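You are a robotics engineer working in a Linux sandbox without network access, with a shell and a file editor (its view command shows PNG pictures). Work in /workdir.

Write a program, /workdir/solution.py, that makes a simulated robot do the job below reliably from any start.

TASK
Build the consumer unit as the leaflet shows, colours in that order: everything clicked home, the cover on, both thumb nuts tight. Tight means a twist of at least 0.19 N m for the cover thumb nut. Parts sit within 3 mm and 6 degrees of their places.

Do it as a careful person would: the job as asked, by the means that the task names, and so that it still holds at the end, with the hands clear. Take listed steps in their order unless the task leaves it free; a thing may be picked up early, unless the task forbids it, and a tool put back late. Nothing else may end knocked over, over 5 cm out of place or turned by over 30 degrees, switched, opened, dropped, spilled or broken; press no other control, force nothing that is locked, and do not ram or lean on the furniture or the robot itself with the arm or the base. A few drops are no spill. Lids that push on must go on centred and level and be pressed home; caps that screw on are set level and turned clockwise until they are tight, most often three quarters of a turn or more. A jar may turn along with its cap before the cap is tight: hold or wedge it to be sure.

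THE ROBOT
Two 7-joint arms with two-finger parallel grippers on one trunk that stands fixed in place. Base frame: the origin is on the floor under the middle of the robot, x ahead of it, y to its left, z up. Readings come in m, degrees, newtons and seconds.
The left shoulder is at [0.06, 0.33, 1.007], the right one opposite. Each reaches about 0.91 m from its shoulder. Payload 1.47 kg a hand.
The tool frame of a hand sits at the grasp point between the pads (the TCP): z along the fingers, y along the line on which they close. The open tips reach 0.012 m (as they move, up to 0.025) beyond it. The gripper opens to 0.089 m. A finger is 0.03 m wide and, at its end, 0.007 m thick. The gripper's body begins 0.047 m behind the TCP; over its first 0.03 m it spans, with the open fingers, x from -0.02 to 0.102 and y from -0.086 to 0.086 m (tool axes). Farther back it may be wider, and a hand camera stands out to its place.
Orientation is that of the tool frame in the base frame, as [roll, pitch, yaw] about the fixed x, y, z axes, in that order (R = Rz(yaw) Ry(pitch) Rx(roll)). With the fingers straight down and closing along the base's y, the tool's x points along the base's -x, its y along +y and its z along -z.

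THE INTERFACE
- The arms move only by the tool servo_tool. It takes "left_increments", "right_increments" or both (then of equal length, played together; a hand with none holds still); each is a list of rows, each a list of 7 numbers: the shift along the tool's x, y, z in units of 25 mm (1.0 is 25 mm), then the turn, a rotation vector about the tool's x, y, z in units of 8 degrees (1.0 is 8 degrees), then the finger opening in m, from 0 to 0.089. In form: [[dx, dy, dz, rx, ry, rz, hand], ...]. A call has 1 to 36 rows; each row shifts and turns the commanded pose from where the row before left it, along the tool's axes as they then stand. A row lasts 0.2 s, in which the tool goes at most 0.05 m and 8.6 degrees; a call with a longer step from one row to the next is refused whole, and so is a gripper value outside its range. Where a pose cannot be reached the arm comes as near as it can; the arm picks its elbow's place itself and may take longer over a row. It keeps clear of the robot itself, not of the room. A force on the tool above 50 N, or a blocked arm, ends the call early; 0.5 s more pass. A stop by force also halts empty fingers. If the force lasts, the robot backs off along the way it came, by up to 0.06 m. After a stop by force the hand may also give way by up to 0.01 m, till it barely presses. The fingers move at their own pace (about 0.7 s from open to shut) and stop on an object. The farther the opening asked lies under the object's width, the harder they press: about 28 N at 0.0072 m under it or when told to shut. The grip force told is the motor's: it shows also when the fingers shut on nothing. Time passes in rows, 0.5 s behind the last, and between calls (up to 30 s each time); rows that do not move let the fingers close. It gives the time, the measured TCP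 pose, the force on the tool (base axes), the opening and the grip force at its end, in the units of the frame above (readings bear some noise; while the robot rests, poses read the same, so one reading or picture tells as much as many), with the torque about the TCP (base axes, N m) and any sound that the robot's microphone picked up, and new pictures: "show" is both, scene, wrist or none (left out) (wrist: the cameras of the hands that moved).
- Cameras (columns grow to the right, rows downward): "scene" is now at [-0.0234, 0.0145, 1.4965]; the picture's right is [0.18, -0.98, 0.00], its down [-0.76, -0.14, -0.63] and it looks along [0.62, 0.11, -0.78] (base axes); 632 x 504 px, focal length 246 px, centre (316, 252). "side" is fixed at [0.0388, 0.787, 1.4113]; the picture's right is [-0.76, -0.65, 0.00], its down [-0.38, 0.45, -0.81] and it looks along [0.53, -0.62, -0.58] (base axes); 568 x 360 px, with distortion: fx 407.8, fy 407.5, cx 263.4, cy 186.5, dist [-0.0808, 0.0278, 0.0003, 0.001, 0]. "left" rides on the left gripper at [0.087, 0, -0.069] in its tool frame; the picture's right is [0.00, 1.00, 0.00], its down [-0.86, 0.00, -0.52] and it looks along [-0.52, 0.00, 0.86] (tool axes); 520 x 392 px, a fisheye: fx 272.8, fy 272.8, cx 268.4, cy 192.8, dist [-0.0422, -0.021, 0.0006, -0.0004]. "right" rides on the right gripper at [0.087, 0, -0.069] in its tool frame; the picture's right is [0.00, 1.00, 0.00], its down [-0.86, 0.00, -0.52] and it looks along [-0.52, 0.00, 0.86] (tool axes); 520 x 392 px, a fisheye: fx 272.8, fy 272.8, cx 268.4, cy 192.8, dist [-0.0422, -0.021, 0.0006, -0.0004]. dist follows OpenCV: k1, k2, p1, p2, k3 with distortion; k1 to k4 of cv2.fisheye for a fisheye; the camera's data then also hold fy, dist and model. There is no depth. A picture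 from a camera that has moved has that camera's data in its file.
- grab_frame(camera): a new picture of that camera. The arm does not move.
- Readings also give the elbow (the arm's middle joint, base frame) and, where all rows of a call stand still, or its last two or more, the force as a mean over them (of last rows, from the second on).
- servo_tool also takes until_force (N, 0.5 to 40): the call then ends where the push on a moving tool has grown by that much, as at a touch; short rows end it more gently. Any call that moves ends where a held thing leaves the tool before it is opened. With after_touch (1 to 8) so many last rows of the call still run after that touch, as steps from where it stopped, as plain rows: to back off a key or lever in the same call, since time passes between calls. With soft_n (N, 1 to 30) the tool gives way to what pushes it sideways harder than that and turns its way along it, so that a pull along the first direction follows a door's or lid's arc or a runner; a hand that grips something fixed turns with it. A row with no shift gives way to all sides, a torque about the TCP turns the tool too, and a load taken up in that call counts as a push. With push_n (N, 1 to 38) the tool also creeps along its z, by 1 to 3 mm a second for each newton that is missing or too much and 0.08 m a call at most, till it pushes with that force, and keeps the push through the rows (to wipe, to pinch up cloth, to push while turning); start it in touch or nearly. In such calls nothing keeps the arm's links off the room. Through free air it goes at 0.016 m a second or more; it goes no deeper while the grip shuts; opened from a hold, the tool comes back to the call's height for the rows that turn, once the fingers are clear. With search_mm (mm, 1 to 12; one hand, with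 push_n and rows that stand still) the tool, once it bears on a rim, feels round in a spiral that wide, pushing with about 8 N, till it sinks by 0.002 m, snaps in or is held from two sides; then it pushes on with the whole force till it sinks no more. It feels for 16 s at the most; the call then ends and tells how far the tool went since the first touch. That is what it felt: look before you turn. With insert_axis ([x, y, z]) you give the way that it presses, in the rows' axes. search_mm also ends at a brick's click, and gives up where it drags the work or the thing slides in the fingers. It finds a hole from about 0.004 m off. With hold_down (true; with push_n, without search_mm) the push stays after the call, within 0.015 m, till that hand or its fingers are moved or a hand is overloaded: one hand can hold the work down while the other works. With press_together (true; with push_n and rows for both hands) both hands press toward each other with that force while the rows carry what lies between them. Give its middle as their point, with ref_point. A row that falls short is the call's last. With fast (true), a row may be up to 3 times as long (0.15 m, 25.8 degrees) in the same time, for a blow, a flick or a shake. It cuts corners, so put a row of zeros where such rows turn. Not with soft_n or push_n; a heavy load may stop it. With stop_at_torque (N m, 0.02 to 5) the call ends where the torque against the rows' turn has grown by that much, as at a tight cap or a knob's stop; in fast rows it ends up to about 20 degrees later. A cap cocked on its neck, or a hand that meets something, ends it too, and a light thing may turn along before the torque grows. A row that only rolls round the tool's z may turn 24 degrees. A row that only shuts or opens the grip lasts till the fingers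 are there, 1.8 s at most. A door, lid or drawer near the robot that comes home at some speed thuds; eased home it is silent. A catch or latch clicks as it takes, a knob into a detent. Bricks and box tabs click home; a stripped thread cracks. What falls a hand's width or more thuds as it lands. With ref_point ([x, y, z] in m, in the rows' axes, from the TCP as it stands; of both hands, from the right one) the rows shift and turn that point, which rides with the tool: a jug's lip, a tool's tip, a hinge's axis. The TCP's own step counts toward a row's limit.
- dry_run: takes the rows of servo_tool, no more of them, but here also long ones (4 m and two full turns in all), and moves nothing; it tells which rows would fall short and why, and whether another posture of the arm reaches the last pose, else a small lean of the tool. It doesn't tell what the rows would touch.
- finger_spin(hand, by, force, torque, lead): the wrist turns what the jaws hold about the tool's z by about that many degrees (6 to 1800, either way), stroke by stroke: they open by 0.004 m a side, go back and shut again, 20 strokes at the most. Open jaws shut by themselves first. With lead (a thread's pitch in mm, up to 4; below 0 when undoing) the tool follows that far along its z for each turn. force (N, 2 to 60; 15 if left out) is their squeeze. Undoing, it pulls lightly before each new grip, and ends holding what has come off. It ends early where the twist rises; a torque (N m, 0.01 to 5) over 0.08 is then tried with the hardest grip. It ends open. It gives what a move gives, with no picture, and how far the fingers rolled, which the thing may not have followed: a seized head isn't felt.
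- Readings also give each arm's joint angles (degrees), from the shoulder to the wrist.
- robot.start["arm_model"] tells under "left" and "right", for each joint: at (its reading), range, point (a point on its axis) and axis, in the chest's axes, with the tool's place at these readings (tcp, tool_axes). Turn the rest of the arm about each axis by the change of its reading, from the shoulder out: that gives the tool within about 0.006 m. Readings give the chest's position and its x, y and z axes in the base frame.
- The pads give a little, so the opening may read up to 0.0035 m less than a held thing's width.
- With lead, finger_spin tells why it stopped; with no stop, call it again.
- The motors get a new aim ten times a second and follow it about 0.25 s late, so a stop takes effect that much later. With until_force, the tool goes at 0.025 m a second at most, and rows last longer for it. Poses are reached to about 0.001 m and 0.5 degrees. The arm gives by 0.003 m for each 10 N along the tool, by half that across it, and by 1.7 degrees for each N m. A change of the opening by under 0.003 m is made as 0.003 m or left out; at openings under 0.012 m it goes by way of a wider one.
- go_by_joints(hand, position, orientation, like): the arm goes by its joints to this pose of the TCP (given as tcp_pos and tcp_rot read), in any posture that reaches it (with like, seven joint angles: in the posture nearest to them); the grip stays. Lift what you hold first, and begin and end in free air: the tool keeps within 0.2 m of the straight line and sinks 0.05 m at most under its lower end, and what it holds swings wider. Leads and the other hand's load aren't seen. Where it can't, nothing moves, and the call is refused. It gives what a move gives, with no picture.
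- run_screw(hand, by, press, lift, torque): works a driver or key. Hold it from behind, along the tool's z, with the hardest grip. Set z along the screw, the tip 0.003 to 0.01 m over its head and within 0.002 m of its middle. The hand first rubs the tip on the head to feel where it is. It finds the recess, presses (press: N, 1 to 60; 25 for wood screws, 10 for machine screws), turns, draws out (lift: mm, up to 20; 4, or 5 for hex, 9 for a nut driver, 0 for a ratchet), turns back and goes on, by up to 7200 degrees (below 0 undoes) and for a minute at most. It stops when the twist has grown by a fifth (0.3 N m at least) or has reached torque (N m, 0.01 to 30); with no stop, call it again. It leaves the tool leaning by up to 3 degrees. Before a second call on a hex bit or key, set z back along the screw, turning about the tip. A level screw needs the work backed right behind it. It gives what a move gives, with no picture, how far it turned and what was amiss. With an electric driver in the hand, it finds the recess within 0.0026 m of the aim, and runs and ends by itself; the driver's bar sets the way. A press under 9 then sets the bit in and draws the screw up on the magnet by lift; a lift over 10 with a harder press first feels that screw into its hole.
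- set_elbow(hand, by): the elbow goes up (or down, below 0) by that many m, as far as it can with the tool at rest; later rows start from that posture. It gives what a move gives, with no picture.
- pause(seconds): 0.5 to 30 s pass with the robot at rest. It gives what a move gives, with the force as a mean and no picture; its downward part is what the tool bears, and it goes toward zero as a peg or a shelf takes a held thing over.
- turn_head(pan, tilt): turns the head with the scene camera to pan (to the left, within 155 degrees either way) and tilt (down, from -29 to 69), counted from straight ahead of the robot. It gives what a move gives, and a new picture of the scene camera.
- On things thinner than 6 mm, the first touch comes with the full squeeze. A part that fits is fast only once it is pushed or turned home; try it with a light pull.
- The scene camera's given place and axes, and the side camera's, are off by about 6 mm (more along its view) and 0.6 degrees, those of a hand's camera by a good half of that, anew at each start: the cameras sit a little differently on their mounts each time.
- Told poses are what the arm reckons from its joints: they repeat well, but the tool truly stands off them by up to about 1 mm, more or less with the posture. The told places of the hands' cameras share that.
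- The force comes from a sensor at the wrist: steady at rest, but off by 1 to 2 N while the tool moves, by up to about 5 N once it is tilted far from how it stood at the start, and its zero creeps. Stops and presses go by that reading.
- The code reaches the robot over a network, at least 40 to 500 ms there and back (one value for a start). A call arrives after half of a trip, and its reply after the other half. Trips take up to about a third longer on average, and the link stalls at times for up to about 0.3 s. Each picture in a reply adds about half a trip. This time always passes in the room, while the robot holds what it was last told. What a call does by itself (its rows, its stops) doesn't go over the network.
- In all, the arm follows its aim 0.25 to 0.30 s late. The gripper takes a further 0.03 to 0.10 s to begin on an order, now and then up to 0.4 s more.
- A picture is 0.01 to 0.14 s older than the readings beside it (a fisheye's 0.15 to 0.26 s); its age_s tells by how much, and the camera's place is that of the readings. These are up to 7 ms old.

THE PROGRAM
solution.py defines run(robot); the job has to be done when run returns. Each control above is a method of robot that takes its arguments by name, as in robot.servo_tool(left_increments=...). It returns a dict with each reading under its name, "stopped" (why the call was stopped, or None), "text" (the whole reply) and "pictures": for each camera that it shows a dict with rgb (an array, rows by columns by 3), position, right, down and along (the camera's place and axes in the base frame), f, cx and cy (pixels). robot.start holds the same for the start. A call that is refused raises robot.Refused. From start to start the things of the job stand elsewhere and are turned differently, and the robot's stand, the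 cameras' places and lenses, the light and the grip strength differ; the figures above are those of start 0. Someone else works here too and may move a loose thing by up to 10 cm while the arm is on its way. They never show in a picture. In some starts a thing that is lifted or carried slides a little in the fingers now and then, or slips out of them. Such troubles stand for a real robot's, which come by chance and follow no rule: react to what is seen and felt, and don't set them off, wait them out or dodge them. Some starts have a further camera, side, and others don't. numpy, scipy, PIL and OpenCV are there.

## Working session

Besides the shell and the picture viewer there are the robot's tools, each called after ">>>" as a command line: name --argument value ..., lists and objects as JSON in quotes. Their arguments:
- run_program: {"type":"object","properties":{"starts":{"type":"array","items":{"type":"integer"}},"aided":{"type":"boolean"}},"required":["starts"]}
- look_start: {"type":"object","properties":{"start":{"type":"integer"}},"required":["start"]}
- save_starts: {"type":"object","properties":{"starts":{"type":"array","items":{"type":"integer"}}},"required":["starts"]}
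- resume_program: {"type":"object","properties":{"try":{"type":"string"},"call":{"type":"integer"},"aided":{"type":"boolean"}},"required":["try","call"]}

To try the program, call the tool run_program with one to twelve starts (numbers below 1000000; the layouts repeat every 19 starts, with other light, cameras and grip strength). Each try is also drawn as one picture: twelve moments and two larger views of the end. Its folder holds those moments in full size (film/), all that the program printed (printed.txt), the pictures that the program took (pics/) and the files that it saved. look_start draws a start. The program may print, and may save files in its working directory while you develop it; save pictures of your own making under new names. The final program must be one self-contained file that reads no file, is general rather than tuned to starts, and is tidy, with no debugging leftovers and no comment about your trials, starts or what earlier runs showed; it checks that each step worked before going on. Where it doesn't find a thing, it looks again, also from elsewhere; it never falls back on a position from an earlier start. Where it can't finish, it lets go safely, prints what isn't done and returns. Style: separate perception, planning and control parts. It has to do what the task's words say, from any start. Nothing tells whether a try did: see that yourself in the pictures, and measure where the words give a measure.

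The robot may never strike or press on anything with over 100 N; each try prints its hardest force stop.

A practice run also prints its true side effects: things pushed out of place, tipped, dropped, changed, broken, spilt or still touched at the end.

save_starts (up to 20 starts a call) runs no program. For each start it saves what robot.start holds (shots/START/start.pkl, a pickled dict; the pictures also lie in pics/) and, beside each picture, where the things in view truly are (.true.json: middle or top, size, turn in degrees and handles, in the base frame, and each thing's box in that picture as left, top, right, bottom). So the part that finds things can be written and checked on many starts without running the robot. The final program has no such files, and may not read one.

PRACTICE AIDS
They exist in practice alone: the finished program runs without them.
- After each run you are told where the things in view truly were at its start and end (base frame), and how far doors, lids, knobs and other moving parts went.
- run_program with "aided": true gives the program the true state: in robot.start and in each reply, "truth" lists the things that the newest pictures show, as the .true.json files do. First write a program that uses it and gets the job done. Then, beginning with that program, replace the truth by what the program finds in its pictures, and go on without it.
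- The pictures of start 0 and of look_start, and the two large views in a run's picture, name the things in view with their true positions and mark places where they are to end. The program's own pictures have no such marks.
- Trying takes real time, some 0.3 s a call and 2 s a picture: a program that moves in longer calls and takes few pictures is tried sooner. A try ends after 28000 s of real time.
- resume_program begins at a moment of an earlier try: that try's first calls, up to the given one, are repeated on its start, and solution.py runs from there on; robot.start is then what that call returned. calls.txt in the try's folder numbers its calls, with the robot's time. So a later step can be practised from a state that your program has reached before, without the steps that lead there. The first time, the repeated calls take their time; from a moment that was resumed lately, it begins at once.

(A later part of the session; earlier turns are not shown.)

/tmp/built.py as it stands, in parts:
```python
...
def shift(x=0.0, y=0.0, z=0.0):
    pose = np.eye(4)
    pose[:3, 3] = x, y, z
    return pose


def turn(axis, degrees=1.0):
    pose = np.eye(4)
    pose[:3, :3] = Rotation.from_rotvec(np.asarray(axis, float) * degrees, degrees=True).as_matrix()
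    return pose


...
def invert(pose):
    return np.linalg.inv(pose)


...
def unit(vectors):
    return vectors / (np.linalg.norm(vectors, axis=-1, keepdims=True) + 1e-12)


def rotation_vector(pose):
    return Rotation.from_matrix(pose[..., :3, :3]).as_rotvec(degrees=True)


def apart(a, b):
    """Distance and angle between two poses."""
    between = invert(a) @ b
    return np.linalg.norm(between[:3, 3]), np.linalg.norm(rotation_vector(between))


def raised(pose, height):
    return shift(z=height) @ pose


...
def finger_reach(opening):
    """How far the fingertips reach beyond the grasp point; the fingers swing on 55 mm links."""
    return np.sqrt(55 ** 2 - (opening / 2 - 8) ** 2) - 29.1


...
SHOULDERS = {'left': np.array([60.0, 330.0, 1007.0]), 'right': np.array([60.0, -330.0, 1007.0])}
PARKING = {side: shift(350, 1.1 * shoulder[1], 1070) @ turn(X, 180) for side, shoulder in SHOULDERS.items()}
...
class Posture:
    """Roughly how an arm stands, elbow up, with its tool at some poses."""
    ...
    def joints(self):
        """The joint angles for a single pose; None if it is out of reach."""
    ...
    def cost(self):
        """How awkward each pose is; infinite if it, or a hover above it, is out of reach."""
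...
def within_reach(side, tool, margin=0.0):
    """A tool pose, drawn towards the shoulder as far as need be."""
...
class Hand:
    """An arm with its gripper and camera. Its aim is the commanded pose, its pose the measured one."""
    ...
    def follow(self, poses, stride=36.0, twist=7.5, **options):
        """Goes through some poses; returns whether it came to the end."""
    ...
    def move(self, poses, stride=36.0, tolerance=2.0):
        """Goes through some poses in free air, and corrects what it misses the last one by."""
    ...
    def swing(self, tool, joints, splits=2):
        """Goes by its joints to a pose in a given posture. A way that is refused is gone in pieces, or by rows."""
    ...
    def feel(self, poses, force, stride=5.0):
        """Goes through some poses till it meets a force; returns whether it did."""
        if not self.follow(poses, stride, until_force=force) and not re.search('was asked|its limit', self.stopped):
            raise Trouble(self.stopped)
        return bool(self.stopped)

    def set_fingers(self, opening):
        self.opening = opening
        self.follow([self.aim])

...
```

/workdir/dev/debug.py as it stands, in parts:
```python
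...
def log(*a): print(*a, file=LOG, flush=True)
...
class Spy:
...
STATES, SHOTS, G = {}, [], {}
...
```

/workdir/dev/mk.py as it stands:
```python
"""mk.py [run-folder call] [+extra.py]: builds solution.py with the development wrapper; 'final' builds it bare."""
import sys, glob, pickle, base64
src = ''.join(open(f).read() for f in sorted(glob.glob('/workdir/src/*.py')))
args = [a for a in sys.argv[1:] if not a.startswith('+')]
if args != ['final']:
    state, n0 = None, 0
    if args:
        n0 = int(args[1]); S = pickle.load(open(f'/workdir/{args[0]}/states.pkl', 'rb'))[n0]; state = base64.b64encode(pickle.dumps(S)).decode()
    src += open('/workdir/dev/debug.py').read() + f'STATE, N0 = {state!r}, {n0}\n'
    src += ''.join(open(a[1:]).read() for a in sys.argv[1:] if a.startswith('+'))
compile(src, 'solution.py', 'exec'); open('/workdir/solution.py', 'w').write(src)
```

```bash
cd /workdir && grep -n -A34 -m1 -E 'earth bar.*FINAL' runs/028_start72/log.txt | cut -c1-190 | sed 's/; the commanded.*//'; echo; grep -A22 -m1 -E 'earth bar.*FINAL' runs/028_start74/log.txt | cut -c1-190 | sed 's/; the commanded.*//'; echo; grep -A22 -m1 -E 'earth bar.*FINAL' runs/028_start77/log.txt | cut -c1-190 | sed 's/; the commanded.*//'
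```

```text
31:#137 t272 earth bar r0 [540.  90.] left w80 lean 10/10 roll 36/25 FINAL tip [-0.  14.3  6.9] c8.7 cpu1.9
32-   check #143 [-1.3  0.2  0.   0.   0.  -1.1] 
33-   inhand [-1.  -0.4 -0.5  0.1  1.5  0.1] [  0.7 328. ] used true [-0.3 -0.4 -0.9] 0
34-   base #150 [ 1.1  1.4 -0.1] [695.7  85.2]
35-     feel 8 True [0.4 0.5 1.4]  gap 79.9 tilt 0.4 F [-1.  -1.2  1. ]
36-     feel 22.0 False [ 0.6  1.2 -0.2]  gap 79.9 tilt 1.1 F [-8.1  1.2 15.2]
37-     feel 30.0 False [ 0.8  1.3 -0.9]  gap 79.9 tilt 0.9 F [-12.6   2.8  19.3]
38-     feel 38.0 False [ 0.7  1.5 -1. ]  gap 79.9 tilt 0.9 F [-15.8   4.6  23.8]
39-   press on earth bar
40-     feel 10 True [0.1 0.2 0.6]  gap 0.0 tilt 0.1 F [-0.7 -0.4  0.9]
41-     feel 22.0 False [0.4 0.3 0.4]  gap 0.0 tilt 0.3 F [-11.2   2.9  17.4]
42-     feel 30.0 False [0.6 0.3 0.3]  gap 0.0 tilt 0.2 F [-13.6   4.8  20.3]
43-     feel 38.0 False [0.6 0.2 0.3]  gap 0.0 tilt 0.2 F [-16.    6.   24.2]
44-   pressed left lean 11 False
45-   press on earth bar
46-     feel 10 True [0.2 0.3 0.6]  gap 0.0 tilt 0.2 F [-1.  -0.3  1. ]
47-     feel 22.0 False [0.4 0.4 0.3]  gap 0.0 tilt 0.2 F [-12.3   4.5  17.7]
48-     feel 30.0 False [0.4 0.4 0.2]  gap 0.0 tilt 0.1 F [-13.9   5.2  20.8]
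49-     feel 38.0 False [0.4 0.4 0.1]  gap 0.0 tilt 0.3 F [-16.2   6.1  24.7]
50-   pressed left lean 10 False
51-   TROUBLE in install the part does not click home when it is pressed
52-#184 t360 earth bar r0 [758.  57.] left w80 lean 10/10 roll 25/39 -> [515.  90.] tip [-0.  14.3  6.9] c8.1 cpu1.7
53-   check #188 [-0.6  0.4  0.   0.   0.  -0.3] 
54-     feel 3 stopped 8.4 above
55-     fallen #207 0.11 [515.4  90.1 753. ] [-0.0, -0.0, 1.0]
56-     fallen #215 0.18 [514.5  90.7 752.7] [0.0, -0.0, 1.0]
57-   found again #215 earth bar [515.  90.] -> [514.5  90.7 752.6] 0 flat [ 0.5 -0.7 -0.6] 0
58-#215 t414 earth bar r0 [514.  91.] left w80 lean 10/10 roll 40/25 FINAL tip [-0.  14.3  6.9] c8.7 cpu1.8
59-   check #220 [-1.  -1.2  0.  -0.   0.  -0.2] 
60-   inhand [-0.7 -0.4  0.6 -0.3 -0.1  0.1] [  0.9 312. ]  true [ 0.   0.2 -0.8] 0
61-   base #227 [ 0.  -0.  -0.1] [695.7  85.1]
62-     feel 8 True [ 0.1 -0.1  4.5]  gap 79.9 tilt 0.2 F [-1.2 -0.3 -0.3]
63-     feel 13.6 False [0.6 0.  1.4]  gap 79.9 tilt 0.3 F [-8.   2.3  9.5]
64-     feel 22.0 False [ 0.7  0.7 -0. ]  gap 79.9 tilt 0.9 F [-10.1   3.9  14.1]
65-     feel 30.0 False [ 0.6  1.  -0.7]  gap 79.9 tilt 0.8 F [-13.7   5.1  19.5]

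#117 t264 earth bar r0 [540.   0.] left w80 lean 20/20 roll 78/35 FINAL tip [0.  8.2 8.3] c11.0 cpu2.0
   check #123 [ 0.1  1.1  0.   0.   0.  -0.4] 
   inhand [-0.1 -0.2 -0.2 -0.1  0.5  0.1] [  0.9 336. ]  true [-0.6  0.2 -1.3] 0
   base #130 [-0.3  0.2  0. ] [695.7  35.2]
     feel 8 True [ 0.1 -0.2  1.9]  gap 79.9 tilt 0.2 F [0.3 0.5 0.2]
     feel 22.0 False [0.5 0.2 1.4]  gap 79.9 tilt 0.8 F [-8.5  4.6 15. ]
     feel 30.0 False [0.7 0.7 0.2]  gap 79.9 tilt 0.9 F [-10.8   6.   17.7]
     feel 38.0 False [0.7 0.6 0.1]  gap 79.9 tilt 0.5 F [-15.7   8.3  22.6]
   press on earth bar
     feel 10 True [0.3 0.1 1.5]  gap 0.0 tilt 0.1 F [-0.5  0.8  0.7]
     feel 22.0 False [ 0.5 -0.1  1.1]  gap 0.0 tilt 0.3 F [-10.1   5.7  15.9]
     feel 30.0 False [ 0.5 -0.3  1. ]  gap 0.0 tilt 0.4 F [-13.    7.2  20. ]
     feel 38.0 False [ 0.4 -0.8  0.4]  gap 0.0 tilt 0.5 F [-14.3   7.8  22.6]
   pressed left lean 21 False
   press on earth bar
     feel 10 True [-0.   0.1  1.3]  gap 0.0 tilt 0.2 F [-0.5  0.7  0.7]
     feel 22.0 False [ 0.1 -0.2  0.9]  gap 0.0 tilt 0.4 F [-10.1   5.8  15.9]
     feel 30.0 False [ 0.1 -0.4  0.8]  gap 0.0 tilt 0.5 F [-13.1   7.2  20. ]
     feel 38.0 False [ 0.4 -0.3  0.5]  gap 0.0 tilt 0.5 F [-15.1   8.   23.7]
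   pressed left lean 21 False
   TROUBLE in install the part does not click home when it is pressed
#163 t362 earth bar r0 [758.   7.] left w80 lean 20/20 roll 35/64 -> [515.   0.] tip [0.  8.2 8.3] c8.5 cpu1.8
   check #167 [-0.8 -0.1  0.   0.   0.  -0.1] 

#223 t528 earth bar r0 [540. 195.] left w80 lean 20/20 roll 79/34 FINAL tip [ 0.   1.1 10.9] c10.3 cpu2.1
   check #227 [0.  0.1 0.  0.  0.  0.2] 
   inhand [-0.8 -0.2 -0.5 -0.   1.7 -0. ] [  0.8 338. ]  true [ 0.5 -0.  -0.9] 1
   base #234 [ 0.7 -1.  -0.1] [695.1  35.1]
     feel 8 True [ 0.4 -0.4  5.2]  gap 79.9 tilt 0.4 F [-1.6 -0.2  1.5]
     feel 13.6 False [ 1.  -0.2  1.8]  gap 79.9 tilt 0.2 F [-9.6  2.7  9.9]
     feel 22.0 False [1.3 0.  1.3]  gap 79.9 tilt 0.5 F [-12.1   4.   16.2]
     feel 30.0 False [1.5 0.8 0.4]  gap 79.9 tilt 0.4 F [-14.2   4.8  17.7]
     feel 38.0 False [ 1.5  1.3 -0.1]  gap 79.9 tilt 0.3 F [-16.9   6.3  21.3]
   press on earth bar
     feel 10 True [0.4 0.2 0.8]  gap 0.0 tilt 0.3 F [-1.1  0.4  2.2]
     feel 22.0 False [ 0.4 -0.3  0.3]  gap 0.0 tilt 0.4 F [-11.1   5.4  17.2]
     feel 30.0 False [ 0.5 -0.4  0.1]  gap 0.0 tilt 0.4 F [-13.2   6.6  21.4]
     feel 38.0 False [ 0.5 -0.6  0. ]  gap 0.0 tilt 0.5 F [-15.5   7.5  25. ]
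   pressed left lean 21 False
   press on earth bar
     feel 10 True [ 0.3 -0.3  0.6]  gap 0.0 tilt 0.3 F [-1.2  0.6  2.2]
     feel 22.0 False [ 0.6 -0.1  0.3]  gap 0.0 tilt 0.6 F [-8.9  3.9 17.2]
     feel 30.0 False [ 0.6 -0.2  0.3]  gap 0.0 tilt 0.3 F [-13.2   6.3  21.3]
     feel 38.0 False [ 0.7 -0.4  0.2]  gap 0.0 tilt 0.4 F [-16.3   7.9  24.7]
   pressed left lean 21 False
   TROUBLE in install the part does not click home when it is pressed
#273 t634 earth bar r0 [757.   7.] left w80 lean 20/20 roll 35/46 -> [515. 155.] tip [ 0.   1.1 10.9] c7.7 cpu1.8
```

```bash
cd /workdir && for s in 73 75 76 78 79 80; do grep -h -A18 -E '(earth|neutral) bar.*FINAL' runs/028_start$s/log.txt | awk '/^#/{p=($0 ~ /bar.*FINAL/)} p' | grep -E 'FINAL|feel|pressed' | cut -c1-120 | sed 's/  */ /g; s/ tip.*//; s/ gap.*tilt/ t/'; done
```

```text
#106 t257 neutral bar r0 [715. 350.] left w14 lean 0/0 roll -17/-80 FINAL
#216 t532 neutral bar r0 [470. 625.] left w14 lean 0/0 roll 24/-80 FINAL
 feel 8 True [-0.1 1. 1.8] t 0.2 F [-0.5 -0.1 0.6]
 feel 22.0 False [0.2 1. 1.6] t 0.1 F [-9.8 2.1 18.9]
 feel 30.0 False [0.4 1. 1.6] t 0.1 F [-12.7 2.6 23.7]
 feel 38.0 False [0.1 0.7 0.5] CLICK t 0.1 F [-14.6 3.4 26.2]
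#255 t613 earth bar r0 [465. 40.] left w14 lean 0/0 roll -69/-71 FINAL
 feel 8 True [-0. 0.9 1.9] t 0.2 F [-0.3 0.4 0.8]
 feel 22.0 False [-0.3 0.6 0.8] CLICK t 0.2 F [-10.5 3.7 18.3]
#150 t327 neutral bar r0 [540. 375.] left w14 lean 0/0 roll 10/95 FINAL
 feel 8 True [-0. 0.3 2.6] t 0.1 F [-0.2 0.3 0.9]
 feel 22.0 False [-0. 0.4 2.2] t 0.2 F [-11.2 1.5 18.4]
 feel 30.0 False [0.1 0.4 2.1] t 0.0 F [-14.4 1.7 22.9]
 feel 38.0 False [-0. -0.2 1.1] CLICK t 0.0 F [-16.8 3.4 25.9]
#200 t423 earth bar r0 [535. 265.] left w14 lean 10/10 roll -30/97 FINAL
 feel 8 True [-0.3 -0.1 4.6] t 0.1 F [0.1 0.5 0. ]
 feel 13.6 False [-0.2 0.2 1.6] t 0.1 F [-7.8 4.3 9.8]
 feel 22.0 False [-0.2 0.2 1.6] t 0.0 F [-13.2 5.9 18. ]
 feel 30.0 False [-0.2 0.2 1.5] t 0.0 F [-14.9 6.3 20.5]
 feel 38.0 False [-0.2 0.2 1.5] t 0.0 F [-17.5 7. 24.6]
 feel 10 True [0.5 0.3 0.4] t 0.2 F [-0.1 1. 1.1]
 feel 22.0 False [ 0.6 0.5 -0. ] t 0.2 F [-10.8 2.9 17.5]
 feel 30.0 False [ 0.6 0.6 -0.9] CLICK t 0.2 F [-13.5 4.7 20.9]
 pressed left lean 10 True
#106 t264 neutral bar r0 [540. 90.] left w14 lean 0/0 roll -48/100 FINAL
 feel 8 True [0. 0.7 1.9] t 0.1 F [0.3 0. 0.6]
 feel 22.0 True [0.2 0.4 0.9] CLICK t 0.1 F [-0.3 0.6 0.9]
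#141 t334 earth bar r0 [540. 180.] left w80 lean 10/10 roll 45/21 FINAL
 feel 8 True [0.3 0.4 1.4] t 0.2 F [ 0.2 -0.3 0.8]
 feel 22.0 False [ 0.4 1. -1. ] CLICK t 0.7 F [-9. 3.1 14.2]
#99 t205 neutral bar r0 [540. 90.] left w80 lean 10/10 roll 36/20 FINAL
#104 t214 neutral bar r0 [536. 90.] left w80 lean 10/10 roll 36/20 FINAL
 feel 8 True [-0.1 0.6 2.6] t 0.2 F [0. 0.4 1. ]
 feel 22.0 False [-0.1 1. 1.8] t 0.8 F [-10.3 4.1 17.6]
 feel 30.0 False [-0.2 1.6 0.5] t 0.7 F [-12.5 4.6 20.2]
 feel 38.0 False [-0.3 1.5 0.5] t 0.4 F [-18. 5.9 27.1]
 feel 10 True [0.5 0.5 0.9] t 0.2 F [-0.4 0.3 1.3]
 feel 22.0 False [0.6 0.5 0.6] t 0.3 F [-11.1 3.1 18.4]
 feel 30.0 False [0.7 0.5 0.5] t 0.2 F [-12.6 3.6 21.3]
 feel 38.0 False [ 0.4 0.2 -0.4] CLICK t 0.2 F [-15.3 5.5 24.4]
 pressed left lean 11 True
#165 t330 earth bar r0 [540. 0.] left w80 lean 10/10 roll 45/29 FINAL
 feel 8 True [-0.1 0.1 2.3] t 0.3 F [0.7 0. 1.1]
 feel 22.0 False [0.1 1.5 0.6] t 0.6 F [-7.6 5.4 15.4]
 feel 30.0 False [ 0.3 2.5 -1.3] t 0.7 F [-10.3 6.8 18. ]
 feel 38.0 False [ 0.1 2.3 -1.3] t 0.5 F [-14.7 9.1 23.3]
 feel 10 True [0. 0.5 1.4] t 0.1 F [-0.7 0. 1. ]
 feel 22.0 False [0.1 0.4 1. ] t 0.3 F [-10.5 5. 16.3]
 feel 30.0 False [-0.2 -0.3 0. ] CLICK t 0.4 F [-13.8 6.6 19.5]
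 pressed left lean 21 True
#108 t238 neutral bar r0 [535. 175.] left w80 lean 0/0 roll 49/14 FINAL
 feel 8 True [-0.4 -0.2 5.7] t 0.3 F [-0.8 0.7 0.9]
 feel 13.6 True [-0.4 -0.1 5.7] t 0.2 F [-0.3 0.6 0.7]
 feel 8 True [-0.8 -1.2 4.2] t 0.4 F [ 0.7 2.3 -0.7]
 feel 22.0 False [-0.5 -0.3 1.7] t 0.5 F [-9. 5.5 14. ]
 feel 30.0 False [-0.7 0.5 0.2] t 0.6 F [-12.8 6.6 18. ]
 feel 38.0 False [-0.5 1.9 -2. ] t 0.8 F [-13.3 6.7 20.2]
 feel 10 True [0.2 0.6 0.6] t 0.4 F [-0.6 0.6 1.6]
 feel 22.0 False [0.2 0.9 0.3] t 0.1 F [-10.1 3.3 18.3]
 feel 30.0 False [0.2 1.1 0.2] t 0.2 F [-14.2 3.9 22.4]
 feel 38.0 False [ 0.2 0.7 -0.8] CLICK t 0.1 F [-16.2 4.6 25.3]
 pressed left lean 10 True
#173 t364 earth bar r0 [535. 175.] left w80 lean 10/10 roll 64/25 FINAL
 feel 8 True [-0.2 0.3 0.9] t 0.1 F [-0.3 -0.1 1.1]
 feel 22.0 False [ 0.2 1.2 -1.1] t 0.8 F [-9.2 3.9 15.9]
 feel 30.0 False [ 0.3 1.3 -1.5] t 0.7 F [-13.9 5.8 21.4]
 feel 38.0 False [ 0.3 1.2 -1.6] t 0.5 F [-18.4 7.4 25.3]
 feel 10 True [ 0.4 -0.2 0.3] t 0.3 F [-0.7 0.1 1.4]
 feel 22.0 False [ 0.5 -0.1 -0. ] t 0.3 F [-11.1 3.7 17.9]
 feel 30.0 False [ 0.7 0.3 -0.1] t 0.7 F [-13. 4.1 20.3]
 feel 38.0 False [ 0.5 0.9 -0.6] CLICK t 0.5 F [-15.1 5.5 23.3]
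 pressed left lean 11 True
#106 t248 neutral bar r0 [490. -60.] left w14 lean 0/0 roll -63/-68 FINAL
 feel 8 True [-0.3 0.4 0.6] t 0.3 F [0.2 0.5 1.1]
 feel 22.0 False [-0.3 0.6 0.4] t 0.2 F [-7.5 4.3 18. ]
 feel 30.0 False [-0.4 0.6 0.3] t 0.2 F [-11.6 6.8 22.1]
 feel 38.0 False [-0.5 0.6 0.2] t 0.1 F [-12.3 7. 24.7]
 feel 10 False [-0.3 0.4 -0.9] t 0.3 F [-2.8 1.9 9.2]
 feel 22.0 False [-0.2 0.5 -1.1] t 0.1 F [-10.4 4.9 18.2]
 feel 30.0 False [-0.4 1. -1.9] CLICK t 0.1 F [-12.9 6.1 21.8]
 pressed left lean 0 True
#155 t345 earth bar r0 [480. 85.] right w14 lean 0/0 roll 91/66 FINAL
#184 t410 earth bar r0 [479. 148.] right w14 lean 0/0 roll 87/66 FINAL
 feel 8 True [-0. 0.6 1.5] t 0.3 F [-0.7 -0.7 0.7]
 feel 22.0 False [-0. 0.8 1.2] t 0.1 F [-9.9 -5.5 17.9]
 feel 30.0 False [-0. 0.8 1.2] t 0.1 F [-11.8 -6.4 22. ]
 feel 38.0 False [-0. 0.8 1.1] t 0.1 F [-13.4 -7. 24.4]
 feel 10 True [ 0. 0. -0.6] t 0.1 F [ 0.1 -0.3 0.8]
 feel 22.0 True [ 0. 0.1 -0.6] t 0.0 F [-0.4 -0.6 1.2]
 feel 30.0 False [-0.2 0.3 -0.9] t 0.2 F [-12.4 -6.1 21.9]
 feel 38.0 False [ 0.1 0.4 -1.7] CLICK t 0.1 F [-14.6 -7.4 25.1]
 pressed right lean 0 True
```

```bash
cd /workdir && cat > dev/pushes.py <<'EOF'
"""pushes.py regex runs: every push of each insertion, with the force at its end"""
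import sys, re, glob
for r in sys.argv[2:]:
  for f in sorted(glob.glob(f'/workdir/runs/{r}*/log.txt')):
    for b in re.split(r'\n(?=#|end |survey)', open(f).read()):
        h = b.split('\n')[0]
        if 'FINAL' not in h or not re.search(sys.argv[1], h): continue
        F = re.findall(r'feel (\S+) (\w+) \[(.*?)\] (CLICK)?.*tilt (\S+) F \[(.*?)\]', b)
        if not F: continue
        m = re.search(r't\d+ (\w+).*(left|right) w(\d+) lean \d+/(\d+)', h)
        sq = lambda s: ','.join(x.rstrip('.') for x in s.split())
        r0 = lambda s: ','.join('%.0f' % float(x) for x in s.split())
        print(f.split('/')[-2][9:], m[1][:4], m[2][0], 'L' + m[4], '|', ' '.join('%.0f:' % float(x[0]) + sq(x[2]) + ('*' if x[3] else '') + ('' if x[1] == 'True' else '(' + r0(x[5]) + ')') + (' t' + x[4] if float(x[4]) > 0.9 else '') for x in F[:7]), 'POP' * ('pop' in b))
EOF
python dev/pushes.py 'surge|breaker|leak|main' 028_start73 028_start75 028_start78 028_start80; python dev/pushes.py 'cover|blank' 028;  python dev/pushes.py 'grommet' 028_start7[2-5]
```

```text
73 main l L0 | 14:-0.4,0.8,0.9 22:-0.3,0.9,0.8 30:0,0.5,-0.8* 
73 surg l L0 | 14:0.7,-0.1,4.7 22:1,-0.2,2.1(-5,0,16) 
73 eart l L0 | 14:-0.1,0.1,0.8 22:0.3,-0,0.8 30:0.5,0.8,0.2(-8,3,23) 38:-0.4,-0,-0.8*(-16,6,29) 
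73 purp l L0 | 14:0.8,-0.3,4.4 22:1.1,0.1,3.4(-7,1,19) 30:1.5,0,-0.8*(-10,1,19) 
73 purp l L10 | 14:-0.4,0.2,13 14:-0.7,-0.7,10.3 14:0.1,-0.9,13.2 14:0.3,0.1,9.4 14:-0.8,-0.5,9.9 5:283.7,-29.7,-7.6(-0,0,-0) 3:283.8,-29.7,-8.6 
73 purp r L10 | 14:-0.4,0.4,5 22:-0.4,0.6,4.3(-4,-5,15) 30:-0.4,0.7,3.8(-5,-7,18) 38:-0.3,0.8,-0.9*(-4,-4,16) 
73 blue r L10 | 14:0.6,0.4,7.1 24:-0.4,0.2,6.9(-5,-6,17) 14:0,-0.9,5.5 22:-0.2,-0.7,4.1(-2,-2,14) 30:-0.3,-0.7,4(-4,-5,20) 38:-0.3,-0.6,3.9(-6,-6,22) 10:0.8,-0.1,4.1 
73 yell r L10 | 14:-0.1,0.3,5.4 22:-0.1,0.4,4.6(-7,-9,16) 30:-0.2,0.3,4.3(-6,-9,18) 38:0,0.4,2.8(-7,-11,20) 10:1,0.4,0.9 22:0.3,0.3,-0.4* POP
73 gree l L0 | 14:0.7,-0.2,4.6 22:1.2,-0.1,3.8(-7,3,19) 30:2.2,-0.1,3.2(-8,3,22) 38:2.2,-0.1,-0.6*(-6,3,21) 
73 gree r L0 | 14:-0.7,0.2,4.5 22:-0.6,0.5,1(-3,-4,12) 
75 main l L0 | 14:-0.3,0.2,0.7 22:-0.1,0.6,0.4(-10,2,19) 30:-0,0.9,0.4(-12,2,24) 38:-0.7,-0.3,-0.8*(-19,4,27) 
75 surg l L0 | 14:0.4,-0.2,6.9 24:0.2,-0,4.2(-6,2,16) 22:0.4,0.2,4 30:0.4,0.4,-0.2*(-8,1,18) 
75 eart l L0 | 14:0.1,-0.1,0.8 22:0.3,0.3,0.6(-8,2,19) 30:0.2,0.4,0.5(-10,3,23) 38:0.3,0.8,0.4(-11,3,26) 10:0.4,0.6,0.7 22:0.4,1.5,0.7(-6,1,18) 30:0.5,2.7,0.2(-6,2,22) 
75 eart l L0 | 14:-0.5,-0.3,0.7 22:-0.4,0.1,0.4(-8,2,18) 30:-0.1,0.5,0.3(-10,3,23) 38:0.2,0.8,0.2(-12,3,26) 10:0.5,0.3,0.9 22:0.2,1.1,0.7 30:0.3,1.8,0.3(-8,2,22) 
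75 eart l L0 | 14:-0.3,-0.1,0.8 22:-0.3,0.2,0.6(-9,2,18) 30:-0.5,0.4,0.5(-11,3,23) 38:-0.3,0.8,0.2(-12,3,26) 10:0.2,0.3,0.9 22:0.3,0.8,0.8 30:0.5,1.7,0.3(-6,1,21) 
75 eart l L0 | 14:-0.1,-0.6,0.6 22:0.4,0.4,0.6(-8,-1,19) 30:0.8,0.9,0.5(-11,-0,22) 38:1.1,1.2,0.3(-12,0,26) 10:0.6,0.8,0.8 22:0.4,1.5,0.5(-6,1,18) 30:-0.1,2.9,0.3(-6,1,22) 
75 eart l L0 | 14:0.6,-0.1,0.7 22:0.8,0.1,0.5(-8,0,18) 30:1.1,0.4,0.4(-10,0,23) 38:1.5,0.7,0.2(-12,1,26) 10:0.3,1,0.7 22:0.3,1.7,0.6(-6,1,18) 30:0.3,2.6,0.4(-8,2,22) 
75 eart l L0 | 14:-0.3,-0.1,0.9 22:-0.1,0.2,0.7(-8,2,19) 30:-0.1,0.5,0.2(-10,3,22) 38:-0.1,0.6,0.1(-12,3,26) 10:-0.1,1,0.9 22:-0,1.7,0.6(-6,2,18) 30:0.4,2.5,0.1(-7,2,22) 
75 eart l L0 | 14:0.2,0.2,1.3 22:0.3,0.6,1.1(-7,1,19) 30:0.4,1.2,0.7(-9,1,21) 38:0.3,2.6,-0.4(-9,2,24) 10:0.4,0.5,0.7 22:0.5,1.4,0.4(-6,2,18) 30:0.5,2.4,0.5(-7,2,22) 
75 purp l L0 | 14:0.2,-0.4,4.1 22:0.5,-0.3,-0.6*(-6,2,13) 
75 purp l L10 | 14:0.4,-0.4,5.4 22:0.8,0,4.5(-9,1,17) 30:0.9,-0.1,0.4*(-10,2,18) 
75 blue l L0 | 14:0.3,-0.9,4.6 22:0.7,-0.4,3.4(-8,-1,17) 30:1.3,-0.2,1.9(-8,0,16) 
75 yell l L10 | 14:0.4,-0.5,4.6 22:1.2,0,3(-8,2,16) 30:2.3,0.1,2.8(-12,3,22) 38:2.6,0.2,-0.6*(-14,4,21) 
75 gree l L0 | 14:0.5,-0,4.5 22:1,-0,3.4(-7,2,16) 30:2,0.1,3.2(-10,2,20) 38:2.7,0.4,2.9(-12,2,23) 10:-0.2,0.3,3.1 22:0.3,1.6,0.5*(-6,3,15) 
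75 gree l L0 | 14:0.6,-0.2,3.5 22:0.9,-0.2,-0.5*(-6,2,13) 
78 main l L0 | 14:-0.6,0.3,2.1 22:-0.6,1.2,1.5(-7,5,18) 30:-1.8,1.2,0.6*(-10,8,22) 
78 surg l L0 | 14:0.7,-0.3,0.4* 
78 eart l L0 | 14:-0.2,0.2,1.2 22:0.1,0.5,0.9(-6,3,17) 30:0.2,0.7,0.8(-8,4,22) 38:0.4,0.7,0.6(-9,5,24) 10:0.5,0.9,1.3 22:0.6,1.4,1(-6,2,18) 30:0.4,1.8,1(-5,3,21) 
78 purp r L10 | 14:-0.3,-0,4.5 22:0.3,-0.1,4.2(-5,-4,15) 30:0.3,-0,2.1(-4,-3,15) 
78 purp r L10 | 14:-0.5,-0.2,5.9 22:-0.5,0.1,5.1(-5,-4,16) 30:-1.2,0.1,1.7(-3,-2,14) 
78 blue r L30 | 14:-0.4,0.7,3.8 22:-0.3,0.6,3.3(-3,-2,15) 30:0.1,0.6,3.2(-4,-3,18) 38:-0.4,0.7,-1.5*(-3,-2,16) 
78 yell r L0 | 14:-0.7,-0.4,2.9 22:-0.5,0.3,-0.9*(-2,-1,12) 
78 gree r L0 | 14:-0.5,-0.1,4.4 22:-0.2,0.3,3.3(-4,-2,17) 30:0.1,0.7,3.1(-7,-5,21) 38:0.2,0.7,2.8(-8,-4,24) 10:-0.6,0.1,4.7 22:-1.2,0.7,4.2(-4,-1,17) 30:-1.3,1.2,4.4(-5,-2,21) 
78 gree r L0 | 14:-0.1,-0,2 22:0,-0.2,0*(-7,-4,15) 
80 main l L0 | 14:-0.4,0.1,1.1 22:-0,0.9,0.7(-3,4,19) 30:0.3,1.7,0.4(-6,5,24) 38:0.3,2.1,0.4(-10,7,28) 10:0,0.8,0.6 22:0.1,1.5,0.2(-5,4,18) 30:0.2,2.2,-0.2(-6,3,23) 
80 surg l L0 | 14:0.5,-0,6.3 24:0.5,0.8,3.8(-4,1,15) 22:0.8,1.4,3.2(-9,3,19) 30:2.7,2.1,2.3(-9,2,22) 38:3.6,2.8,2.1(-12,4,26) 10:0.6,0.3,3.7 22:0.9,1,3.2(-5,2,18) 
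80 surg l L0 | 14:0.5,-0.1,4.2 22:1.4,0.1,3.1(-3,2,16) 30:1.9,0.5,2.9(-7,4,22) 38:2.7,0.8,2.6(-7,5,25) 10:0.1,0.4,3.6 22:1,1.5,3.2(-4,3,20) 30:2.8,2.7,1.1(-3,1,20) 
80 eart r L10 | 14:0.3,-0.1,0.7 22:0.3,0.2,0.5(-6,-8,17) 30:1,0,-0.9*(-12,-12,22) 
80 purp r L0 | 14:-0.8,-0.1,4.5 22:-0.2,-0.1,3.4(-5,-4,16) 30:-0.2,-0.1,3.2(-7,-5,21) 38:0.3,0,2.9(-8,-5,25) 10:-0.9,0.5,3.5 22:-1.1,1.4,3.2(-3,-2,17) 30:-0.9,2.6,-0.4*(-3,-3,16) 
80 purp r L0 | 14:-0.4,0,6.6 24:-0.2,-0.1,4(-5,-4,16) 22:-0,-0.2,3.8(-5,-4,18) 30:-0.5,0,-0.9*(-2,-2,16) 
80 blue r L0 | 14:0,-0.1,3.6 22:-0.3,0,-0.8*(-3,-2,12) 
80 yell r L0 | 14:-0.5,-0.2,-0.3* 
80 gree r L0 | 14:0.3,0.1,2.9 22:0.2,0.2,2.9(-5,-6,14) 30:0.1,0.3,-1*(-6,-6,13) 
80 gree r L0 | 14:0,0.2,4.9 22:0,0.3,4.3 30:-0.1,0.6,-0.2*(-4,-3,16) 
73 cove l L0 | 6:0.1,0.2,-0.6 
73 blan r L0 | 7:-0.5,0.7,1.3 22:0,0.7,-0.4*(-9,-6,16) 
73 blan r L0 | 7:-0.1,0.5,1 22:-0.2,0.4,-0.4*(-9,-4,18) 
75 cove l L0 | 6:-0.2,0,-0.2 
75 blan l L0 | 7:0.4,-0.1,7.4 7:0.3,-0.6,2 22:0.4,-0.3,1.8(-8,4,17) 30:0.5,-0.3,1.7(-12,5,22) 38:0.7,-0.4,1.6(-14,6,25) 
75 blan l L0 | 7:0.8,1,8.8 7:0.5,-0.5,2.3 22:2.2,0.1,1.5(-9,1,17) 30:2.5,-0,1.3(-11,3,22) 38:2.5,-0.4,-0.1*(-13,5,24) 
75 blan l L0 | 7:0.5,-0.4,2.6 22:0.9,-0.1,2.3(-12,3,18) 30:1,-0.1,2.2(-14,4,22) 38:1.3,-0.2,2(-15,4,24) 
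75 blan l L0 | 7:0.3,0.1,1.5 22:0.6,0.1,1.2(-9,3,18) 30:0.7,-0.1,1.2(-11,4,22) 38:0.9,-0.2,0.9(-12,5,24) 
75 blan l L0 | 7:0.2,0.1,7.2 7:-0.1,-0.4,1.8 22:0.3,-0.1,1.6(-7,3,16) 30:0.5,-0,1.5(-10,5,21) 38:0.2,-0.4,0.6*(-14,7,24) 
76 cove l L0 | 6:0.6,0.2,0.3 
76 blan r L10 | 7:0.2,0.8,1.2 22:0.2,0.9,0.8(-6,-6,16) 30:0.3,1,0.5(-8,-8,19) 38:0.2,1.1,0.1(-12,-9,23) 
76 blan r L10 | 7:0.3,0.8,1.7 22:0.2,1,1.2(-7,-7,16) 30:0.3,0.9,1(-12,-10,20) 38:0.1,0.9,-0.4(-10,-9,22) 
76 blan r L10 | 7:0.9,0.6,1.9 22:1,0.7,0.6*(-10,-9,17) 
76 blan r L10 | 7:0.3,1,8.8 7:0.3,-1.2,8 7:0.7,0.7,1.1 22:0.5,0.9,0.9(-7,-5,17) 30:0.4,0.9,0.5(-8,-7,20) 38:-0,0.9,-0.2(-10,-8,23) 
76 blan r L10 | 7:0.6,0.5,10.1 7:-0.6,-0.8,10.7 7:1.3,-0.3,1.6 22:1.3,0.8,1.3(-7,-6,18) 30:1.3,0.9,1.2(-8,-6,21) 38:1.1,1,0.7(-10,-6,23) 
76 blan r L10 | 7:0.5,0.4,9 7:-0.2,-0.4,9.6 7:0.7,0.2,1.2 22:0.6,0.9,1(-5,-6,17) 30:0.7,0.9,0.7(-8,-7,21) 38:0.4,0.9,0.2(-10,-8,23) 
76 blan r L10 | 7:0.1,0.6,1.5 22:-0.1,0.8,1(-9,-6,18) 30:-0.2,0.7,0.5(-11,-8,21) 38:-0.3,0.8,-0.6(-12,-9,24) 
76 blan l L0 | 7:0.8,0.4,1.6 22:1.1,0.9,1.4(-4,1,14) 30:1.2,0.8,1.4(-9,2,19) 38:1.2,0.7,1.3(-10,2,22) 
76 blan l L0 | 7:0.2,0.4,6.9 7:0.3,-0.4,1.6 22:0.7,0.2,1.4(-3,2,15) 30:0.6,0.1,1.5(-7,4,19) 38:0.5,0.1,1.5(-8,4,21) 
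76 blan l L0 | 7:0.1,0.5,2 22:0.3,0.7,1.7(-8,4,15) 30:0.4,0.6,1.7(-10,5,19) 38:0.5,0.5,1.6(-11,6,22) 
76 blan l L10 | 7:0.5,0.7,2.2 22:0.8,1.1,2(-6,2,16) 30:1,1.1,1.7(-9,2,19) 38:1.2,1.2,1.4(-11,3,22) 
76 blan l L10 | 7:0.5,0.3,13.3 7:0.4,-0.6,13.3 7:2.4,0.4,4 22:2.6,1.1,3.7(-5,1,15) 30:2.7,1,3.5(-8,2,19) 38:2.9,1.2,3.3(-9,3,22) 
76 blan l L10 | 7:0.3,0.5,1.6 22:0.4,0.9,1.4(-9,4,16) 30:0.4,0.8,1.4(-11,5,20) 38:0.5,0.5,1.3(-13,6,22) 
76 blan l L10 | 7:-0.1,0.3,1.8 22:-0,0.4,1.6(-9,4,16) 30:0.1,0.4,1.5(-11,5,20) 38:0.1,0.3,1.4(-13,6,24) 
76 blan r L10 | 7:0.1,0.1,9.6 7:0.4,0.2,1.5 22:0.3,0.7,1.2(-2,-5,16) 30:0.5,0.8,0.7(-8,-8,21) 38:0.2,1.2,-0.1(-9,-9,23) 
78 cove l L20 | 6:0.2,0.5,-0.7 
78 blan r L0 | 7:-0.9,-0.2,0.6 22:-0.9,0.6,0.6(-5,-1,16) 30:-0.9,0.7,0.5(-11,-3,21) 38:-0.8,0.7,0.3(-13,-4,24) 
78 blan r L0 | 7:-0.4,0.6,1.5 22:-0.6,0.7,1.1(-9,-4,18) 30:-0.4,0.5,0.4*(-14,-6,24) 
78 blan r L0 | 7:-0.5,0.7,1.2 22:-0.6,0.8,0.7(-7,-3,17) 30:-0.7,1,0.6(-10,-4,22) 38:-0.8,1.1,0.4(-13,-6,25) 
78 blan r L0 | 7:0.7,0.8,1.9 22:0.7,1.2,1.6(-8,-7,18) 30:0.8,1.1,1.4(-12,-9,23) 38:0.8,0.9,1.1(-14,-10,25) POP
78 blan r L0 | 7:-0.4,0.4,0.7 22:-0.9,0.8,0.3(-7,-3,16) 30:-1.1,0.9,0.2(-12,-5,22) 38:-1.2,0.9,-0(-14,-6,25) 
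78 blan r L0 | 7:1.1,0.7,2.2 22:1.2,0.8,2.2 30:1.1,1,1.8(-13,-8,22) 38:1.1,1.2,1.1(-15,-9,26) 
78 blan r L10 | 7:-0.1,0.3,11 7:-0.1,-0.5,11.1 7:1.2,0,2.8 22:1.2,0.9,2.2(-6,-5,18) 30:1.1,0.6,1.7(-11,-6,22) 38:0.9,0.2,0.4*(-9,-5,24) 
79 cove r L0 | 6:0.1,0,-0.5 
79 blan r L0 | 7:-0.4,0.6,1.4 22:-0.6,0.7,0.8(-6,-3,16) 30:-0.5,0.5,-0.5*(-10,-5,20) 
79 blan r L10 | 7:0,0.8,1.6 22:0,1,1.1(-8,-5,16) 30:-0.4,1,0.4(-11,-6,21) 38:0.1,0.5,-1.9*(-13,-7,23) 
80 cove l L20 | 6:-0.4,-0.2,0.8 
80 blan r L0 | 7:0.4,0.4,1 22:0.4,0.5,0.9 30:0.1,0.7,0.3(-14,-7,25) 38:0.2,0.5,-1.2*(-17,-9,29) 
80 blan r L0 | 7:-0.5,0.4,1.6 22:-0.5,0.4,1.5 30:-0.3,0.1,0.1*(-13,-4,24) 
72 cabl l L0 | 14:0.1,0.5,1.7 22:0.2,0.5,1.7 30:-0,0.2,0.5* 
72 cabl r L0 | 14:-0.2,0.8,0.1* 
73 cabl r L0 | 14:-0.2,0,1.2 22:-0.4,0.1,0.9(-8,-7,18) 30:-0.5,0.2,0.9(-10,-10,23) 38:-0.5,0.2,0.8(-12,-12,27) 
73 cabl l L10 | 14:0,0.5,1.5 22:-0.2,-0.4,1.4 30:0.1,0.4,1.4(-9,6,28) 38:-0.5,0.1,-0.1*(-14,9,32) 
74 cabl l L0 | 14:-0.3,0.3,1 22:-0.2,0.3,0.9 30:0.2,0.7,0.7(-12,7,25) 38:-0.3,1.2,-2.5*(-14,8,26) 
74 cabl l L0 | 14:0.3,0.7,1.2 22:0.4,0.7,1.2 30:-0.2,0.5,0*(-12,9,24) 
75 cabl l L0 | 14:-0,0.6,1.4 22:-0,0.5,1.4 30:-0.2,1,-0.2*(-12,4,27) 
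75 cabl l L0 | 14:0.2,-0.2,1.2 22:0.3,-0.2,1.1 30:-0.1,-0.2,-0.3* 
```

```bash
cd /workdir && cat > dev/x_stiff.py <<'EOF'

def run(robot):
    spy = G['spy'] = Spy(robot, 0)
    readings = spy.pause(seconds=0.5); OUT = []
    hands = {s: Hand(spy, s, readings) for s in SHOULDERS}
    for side, hand in hands.items():
        hand.swing(PARKING[side], Posture(side, PARKING[side]).joints())
    for side, x, y, z, yaw, lean in (('left', 683, 215, 759, 90, 0), ('left', 683, 110, 759, 0, 0), ('left', 735, 150, 747.6, 90, 15), ('left', 635, 215, 747.6, 0, 0),
                                     ('right', 683, 60, 759, 90, 15), ('right', 635, 50, 747.6, 90, 0)):
        hand = hands[side]
        other = hands['left' if side == 'right' else 'right']
        if apart(other.pose, PARKING[other.side])[0] > 10: other.swing(PARKING[other.side], Posture(other.side, PARKING[other.side]).joints())
        top = shift(x, y, z) @ turn(Z, -90)
        tools = [top @ turn(Z, yw) @ turn(Y, 180 + l) @ shift(z=-finger_reach(0)) for yw in (yaw, yaw + 180) for l in (lean, -lean)]
        tool = min(tools, key=lambda t: float(Posture(side, t).cost()))
        up = within_reach(side, raised(tool, 130))
        try:
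            hand.swing(up, Posture(side, up).joints()); hand.set_fingers(0)
            hand.move([within_reach(side, raised(tool, h)) for h in (90, 50, 12)])
            hand.follow([hand.aim] * 2); f0, t0 = hand.force, hand.torque
            hand.feel([raised(tool, -6)], 4, stride=1.0)
            p0 = hand.aim; r = unit((SHOULDERS[side] - p0[:3, 3]) * [1, 1, 0]); t = np.cross(Z, r)
            for dz, dr, dt in ((0, 0, 0), (5, 0, 0), (10, 0, 0), (20, 0, 0), (20, 0, 0), (20, 3, 0), (20, 6, 0), (20, 9, 0), (20, 6, 3), (20, 6, -3), (28, 8, 0), (36, 11, 0), (20, 6, 0), (10, 3, 0)):
                hand.follow([shift(*(-dz * Z + dr * r + dt * t)) @ p0], stride=3)
                F = hand.force - f0; d = (hand.pose - p0)[:3, 3]
                log(side, (x, y), (dz, dr, dt), 'F r,t,z', np.array([F @ r, F @ t, F[2]]), 'moved', np.array([d @ r, d @ t, d[2]]), 'rot', rotation_vector(hand.pose @ invert(p0)).round(1), 'T', (hand.torque - t0).round(2).tolist(), hand.stopped or '')
                OUT.append(dict(side=side, spot=(x, y), aim=hand.aim, pose=hand.pose, F=F, T=hand.torque - t0, joints=hand.joints))
            hand.move([within_reach(side, raised(tool, h)) for h in (12, 50, 90, 130)])
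        except Trouble as e: log('trouble', e)
    pickle.dump(OUT, open('stiff.pkl', 'wb'))
EOF
python dev/mk.py +dev/x_stiff.py
```

```text
(no output)
```

>>> run_program --starts '[0]' --aided true

```text
start 0: the program ran to its end; ended at 171 s after 124 calls; force stops 1, the hardest at 52 N; side effects: none; picture: runs/029_start0/film.png
truly, at the start (base frame, m): consumer unit cover middle [0.676, 0.468, 0.761], turned -16.0 degrees; main switch module middle [0.856, -0.231, 0.758], turned 140.0 degrees; surge module middle [0.746, -0.321, 0.749], turned -78.0 degrees; earth leakage module middle [0.598, -0.272, 0.758], turned -102.0 degrees; purple breaker middle [0.654, -0.14, 0.778], turned -91.0 degrees; purple breaker middle [0.598, -0.038, 0.778], turned -103.0 degrees; blue breaker middle [0.769, -0.136, 0.778], turned -99.0 degrees; yellow breaker middle [0.705, -0.194, 0.778], turned -99.0 degrees; green breaker middle [0.585, -0.102, 0.778], turned -95.0 degrees; green breaker middle [0.535, -0.146, 0.778], turned -89.0 degrees; neutral bar middle [0.558, 0.076, 0.747], turned -169.0 degrees; earth bar middle [0.524, 0.243, 0.747], turned -156.0 degrees; cable grommet middle [0.51, -0.212, 0.751], turned -174.0 degrees; cable grommet middle [0.502, 0.157, 0.751], turned 69.0 degrees; blanking plate middle [0.649, -0.352, 0.75], turned 117.0 degrees; cover thumb nut middle [0.458, 0.388, 0.747], turned 21.0 degrees
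truly, at the end (base frame, m): consumer unit cover middle [0.676, 0.468, 0.761], turned -16.0 degrees; main switch module middle [0.856, -0.231, 0.758], turned 140.0 degrees; surge module middle [0.746, -0.321, 0.749], turned -78.0 degrees; earth leakage module middle [0.598, -0.272, 0.758], turned -102.0 degrees; purple breaker middle [0.654, -0.14, 0.778], turned -91.0 degrees; purple breaker middle [0.598, -0.038, 0.778], turned -103.0 degrees; blue breaker middle [0.769, -0.136, 0.778], turned -99.0 degrees; yellow breaker middle [0.705, -0.194, 0.778], turned -99.0 degrees; green breaker middle [0.585, -0.102, 0.778], turned -95.0 degrees; green breaker middle [0.535, -0.146, 0.778], turned -89.0 degrees; neutral bar middle [0.558, 0.076, 0.747], turned -169.0 degrees; earth bar middle [0.524, 0.243, 0.747], turned -156.0 degrees; cable grommet middle [0.51, -0.212, 0.751], turned -174.0 degrees; cable grommet middle [0.502, 0.157, 0.751], turned 69.0 degrees; blanking plate middle [0.649, -0.352, 0.75], turned 117.0 degrees; cover thumb nut middle [0.458, 0.388, 0.747], turned 21.0 degrees
```

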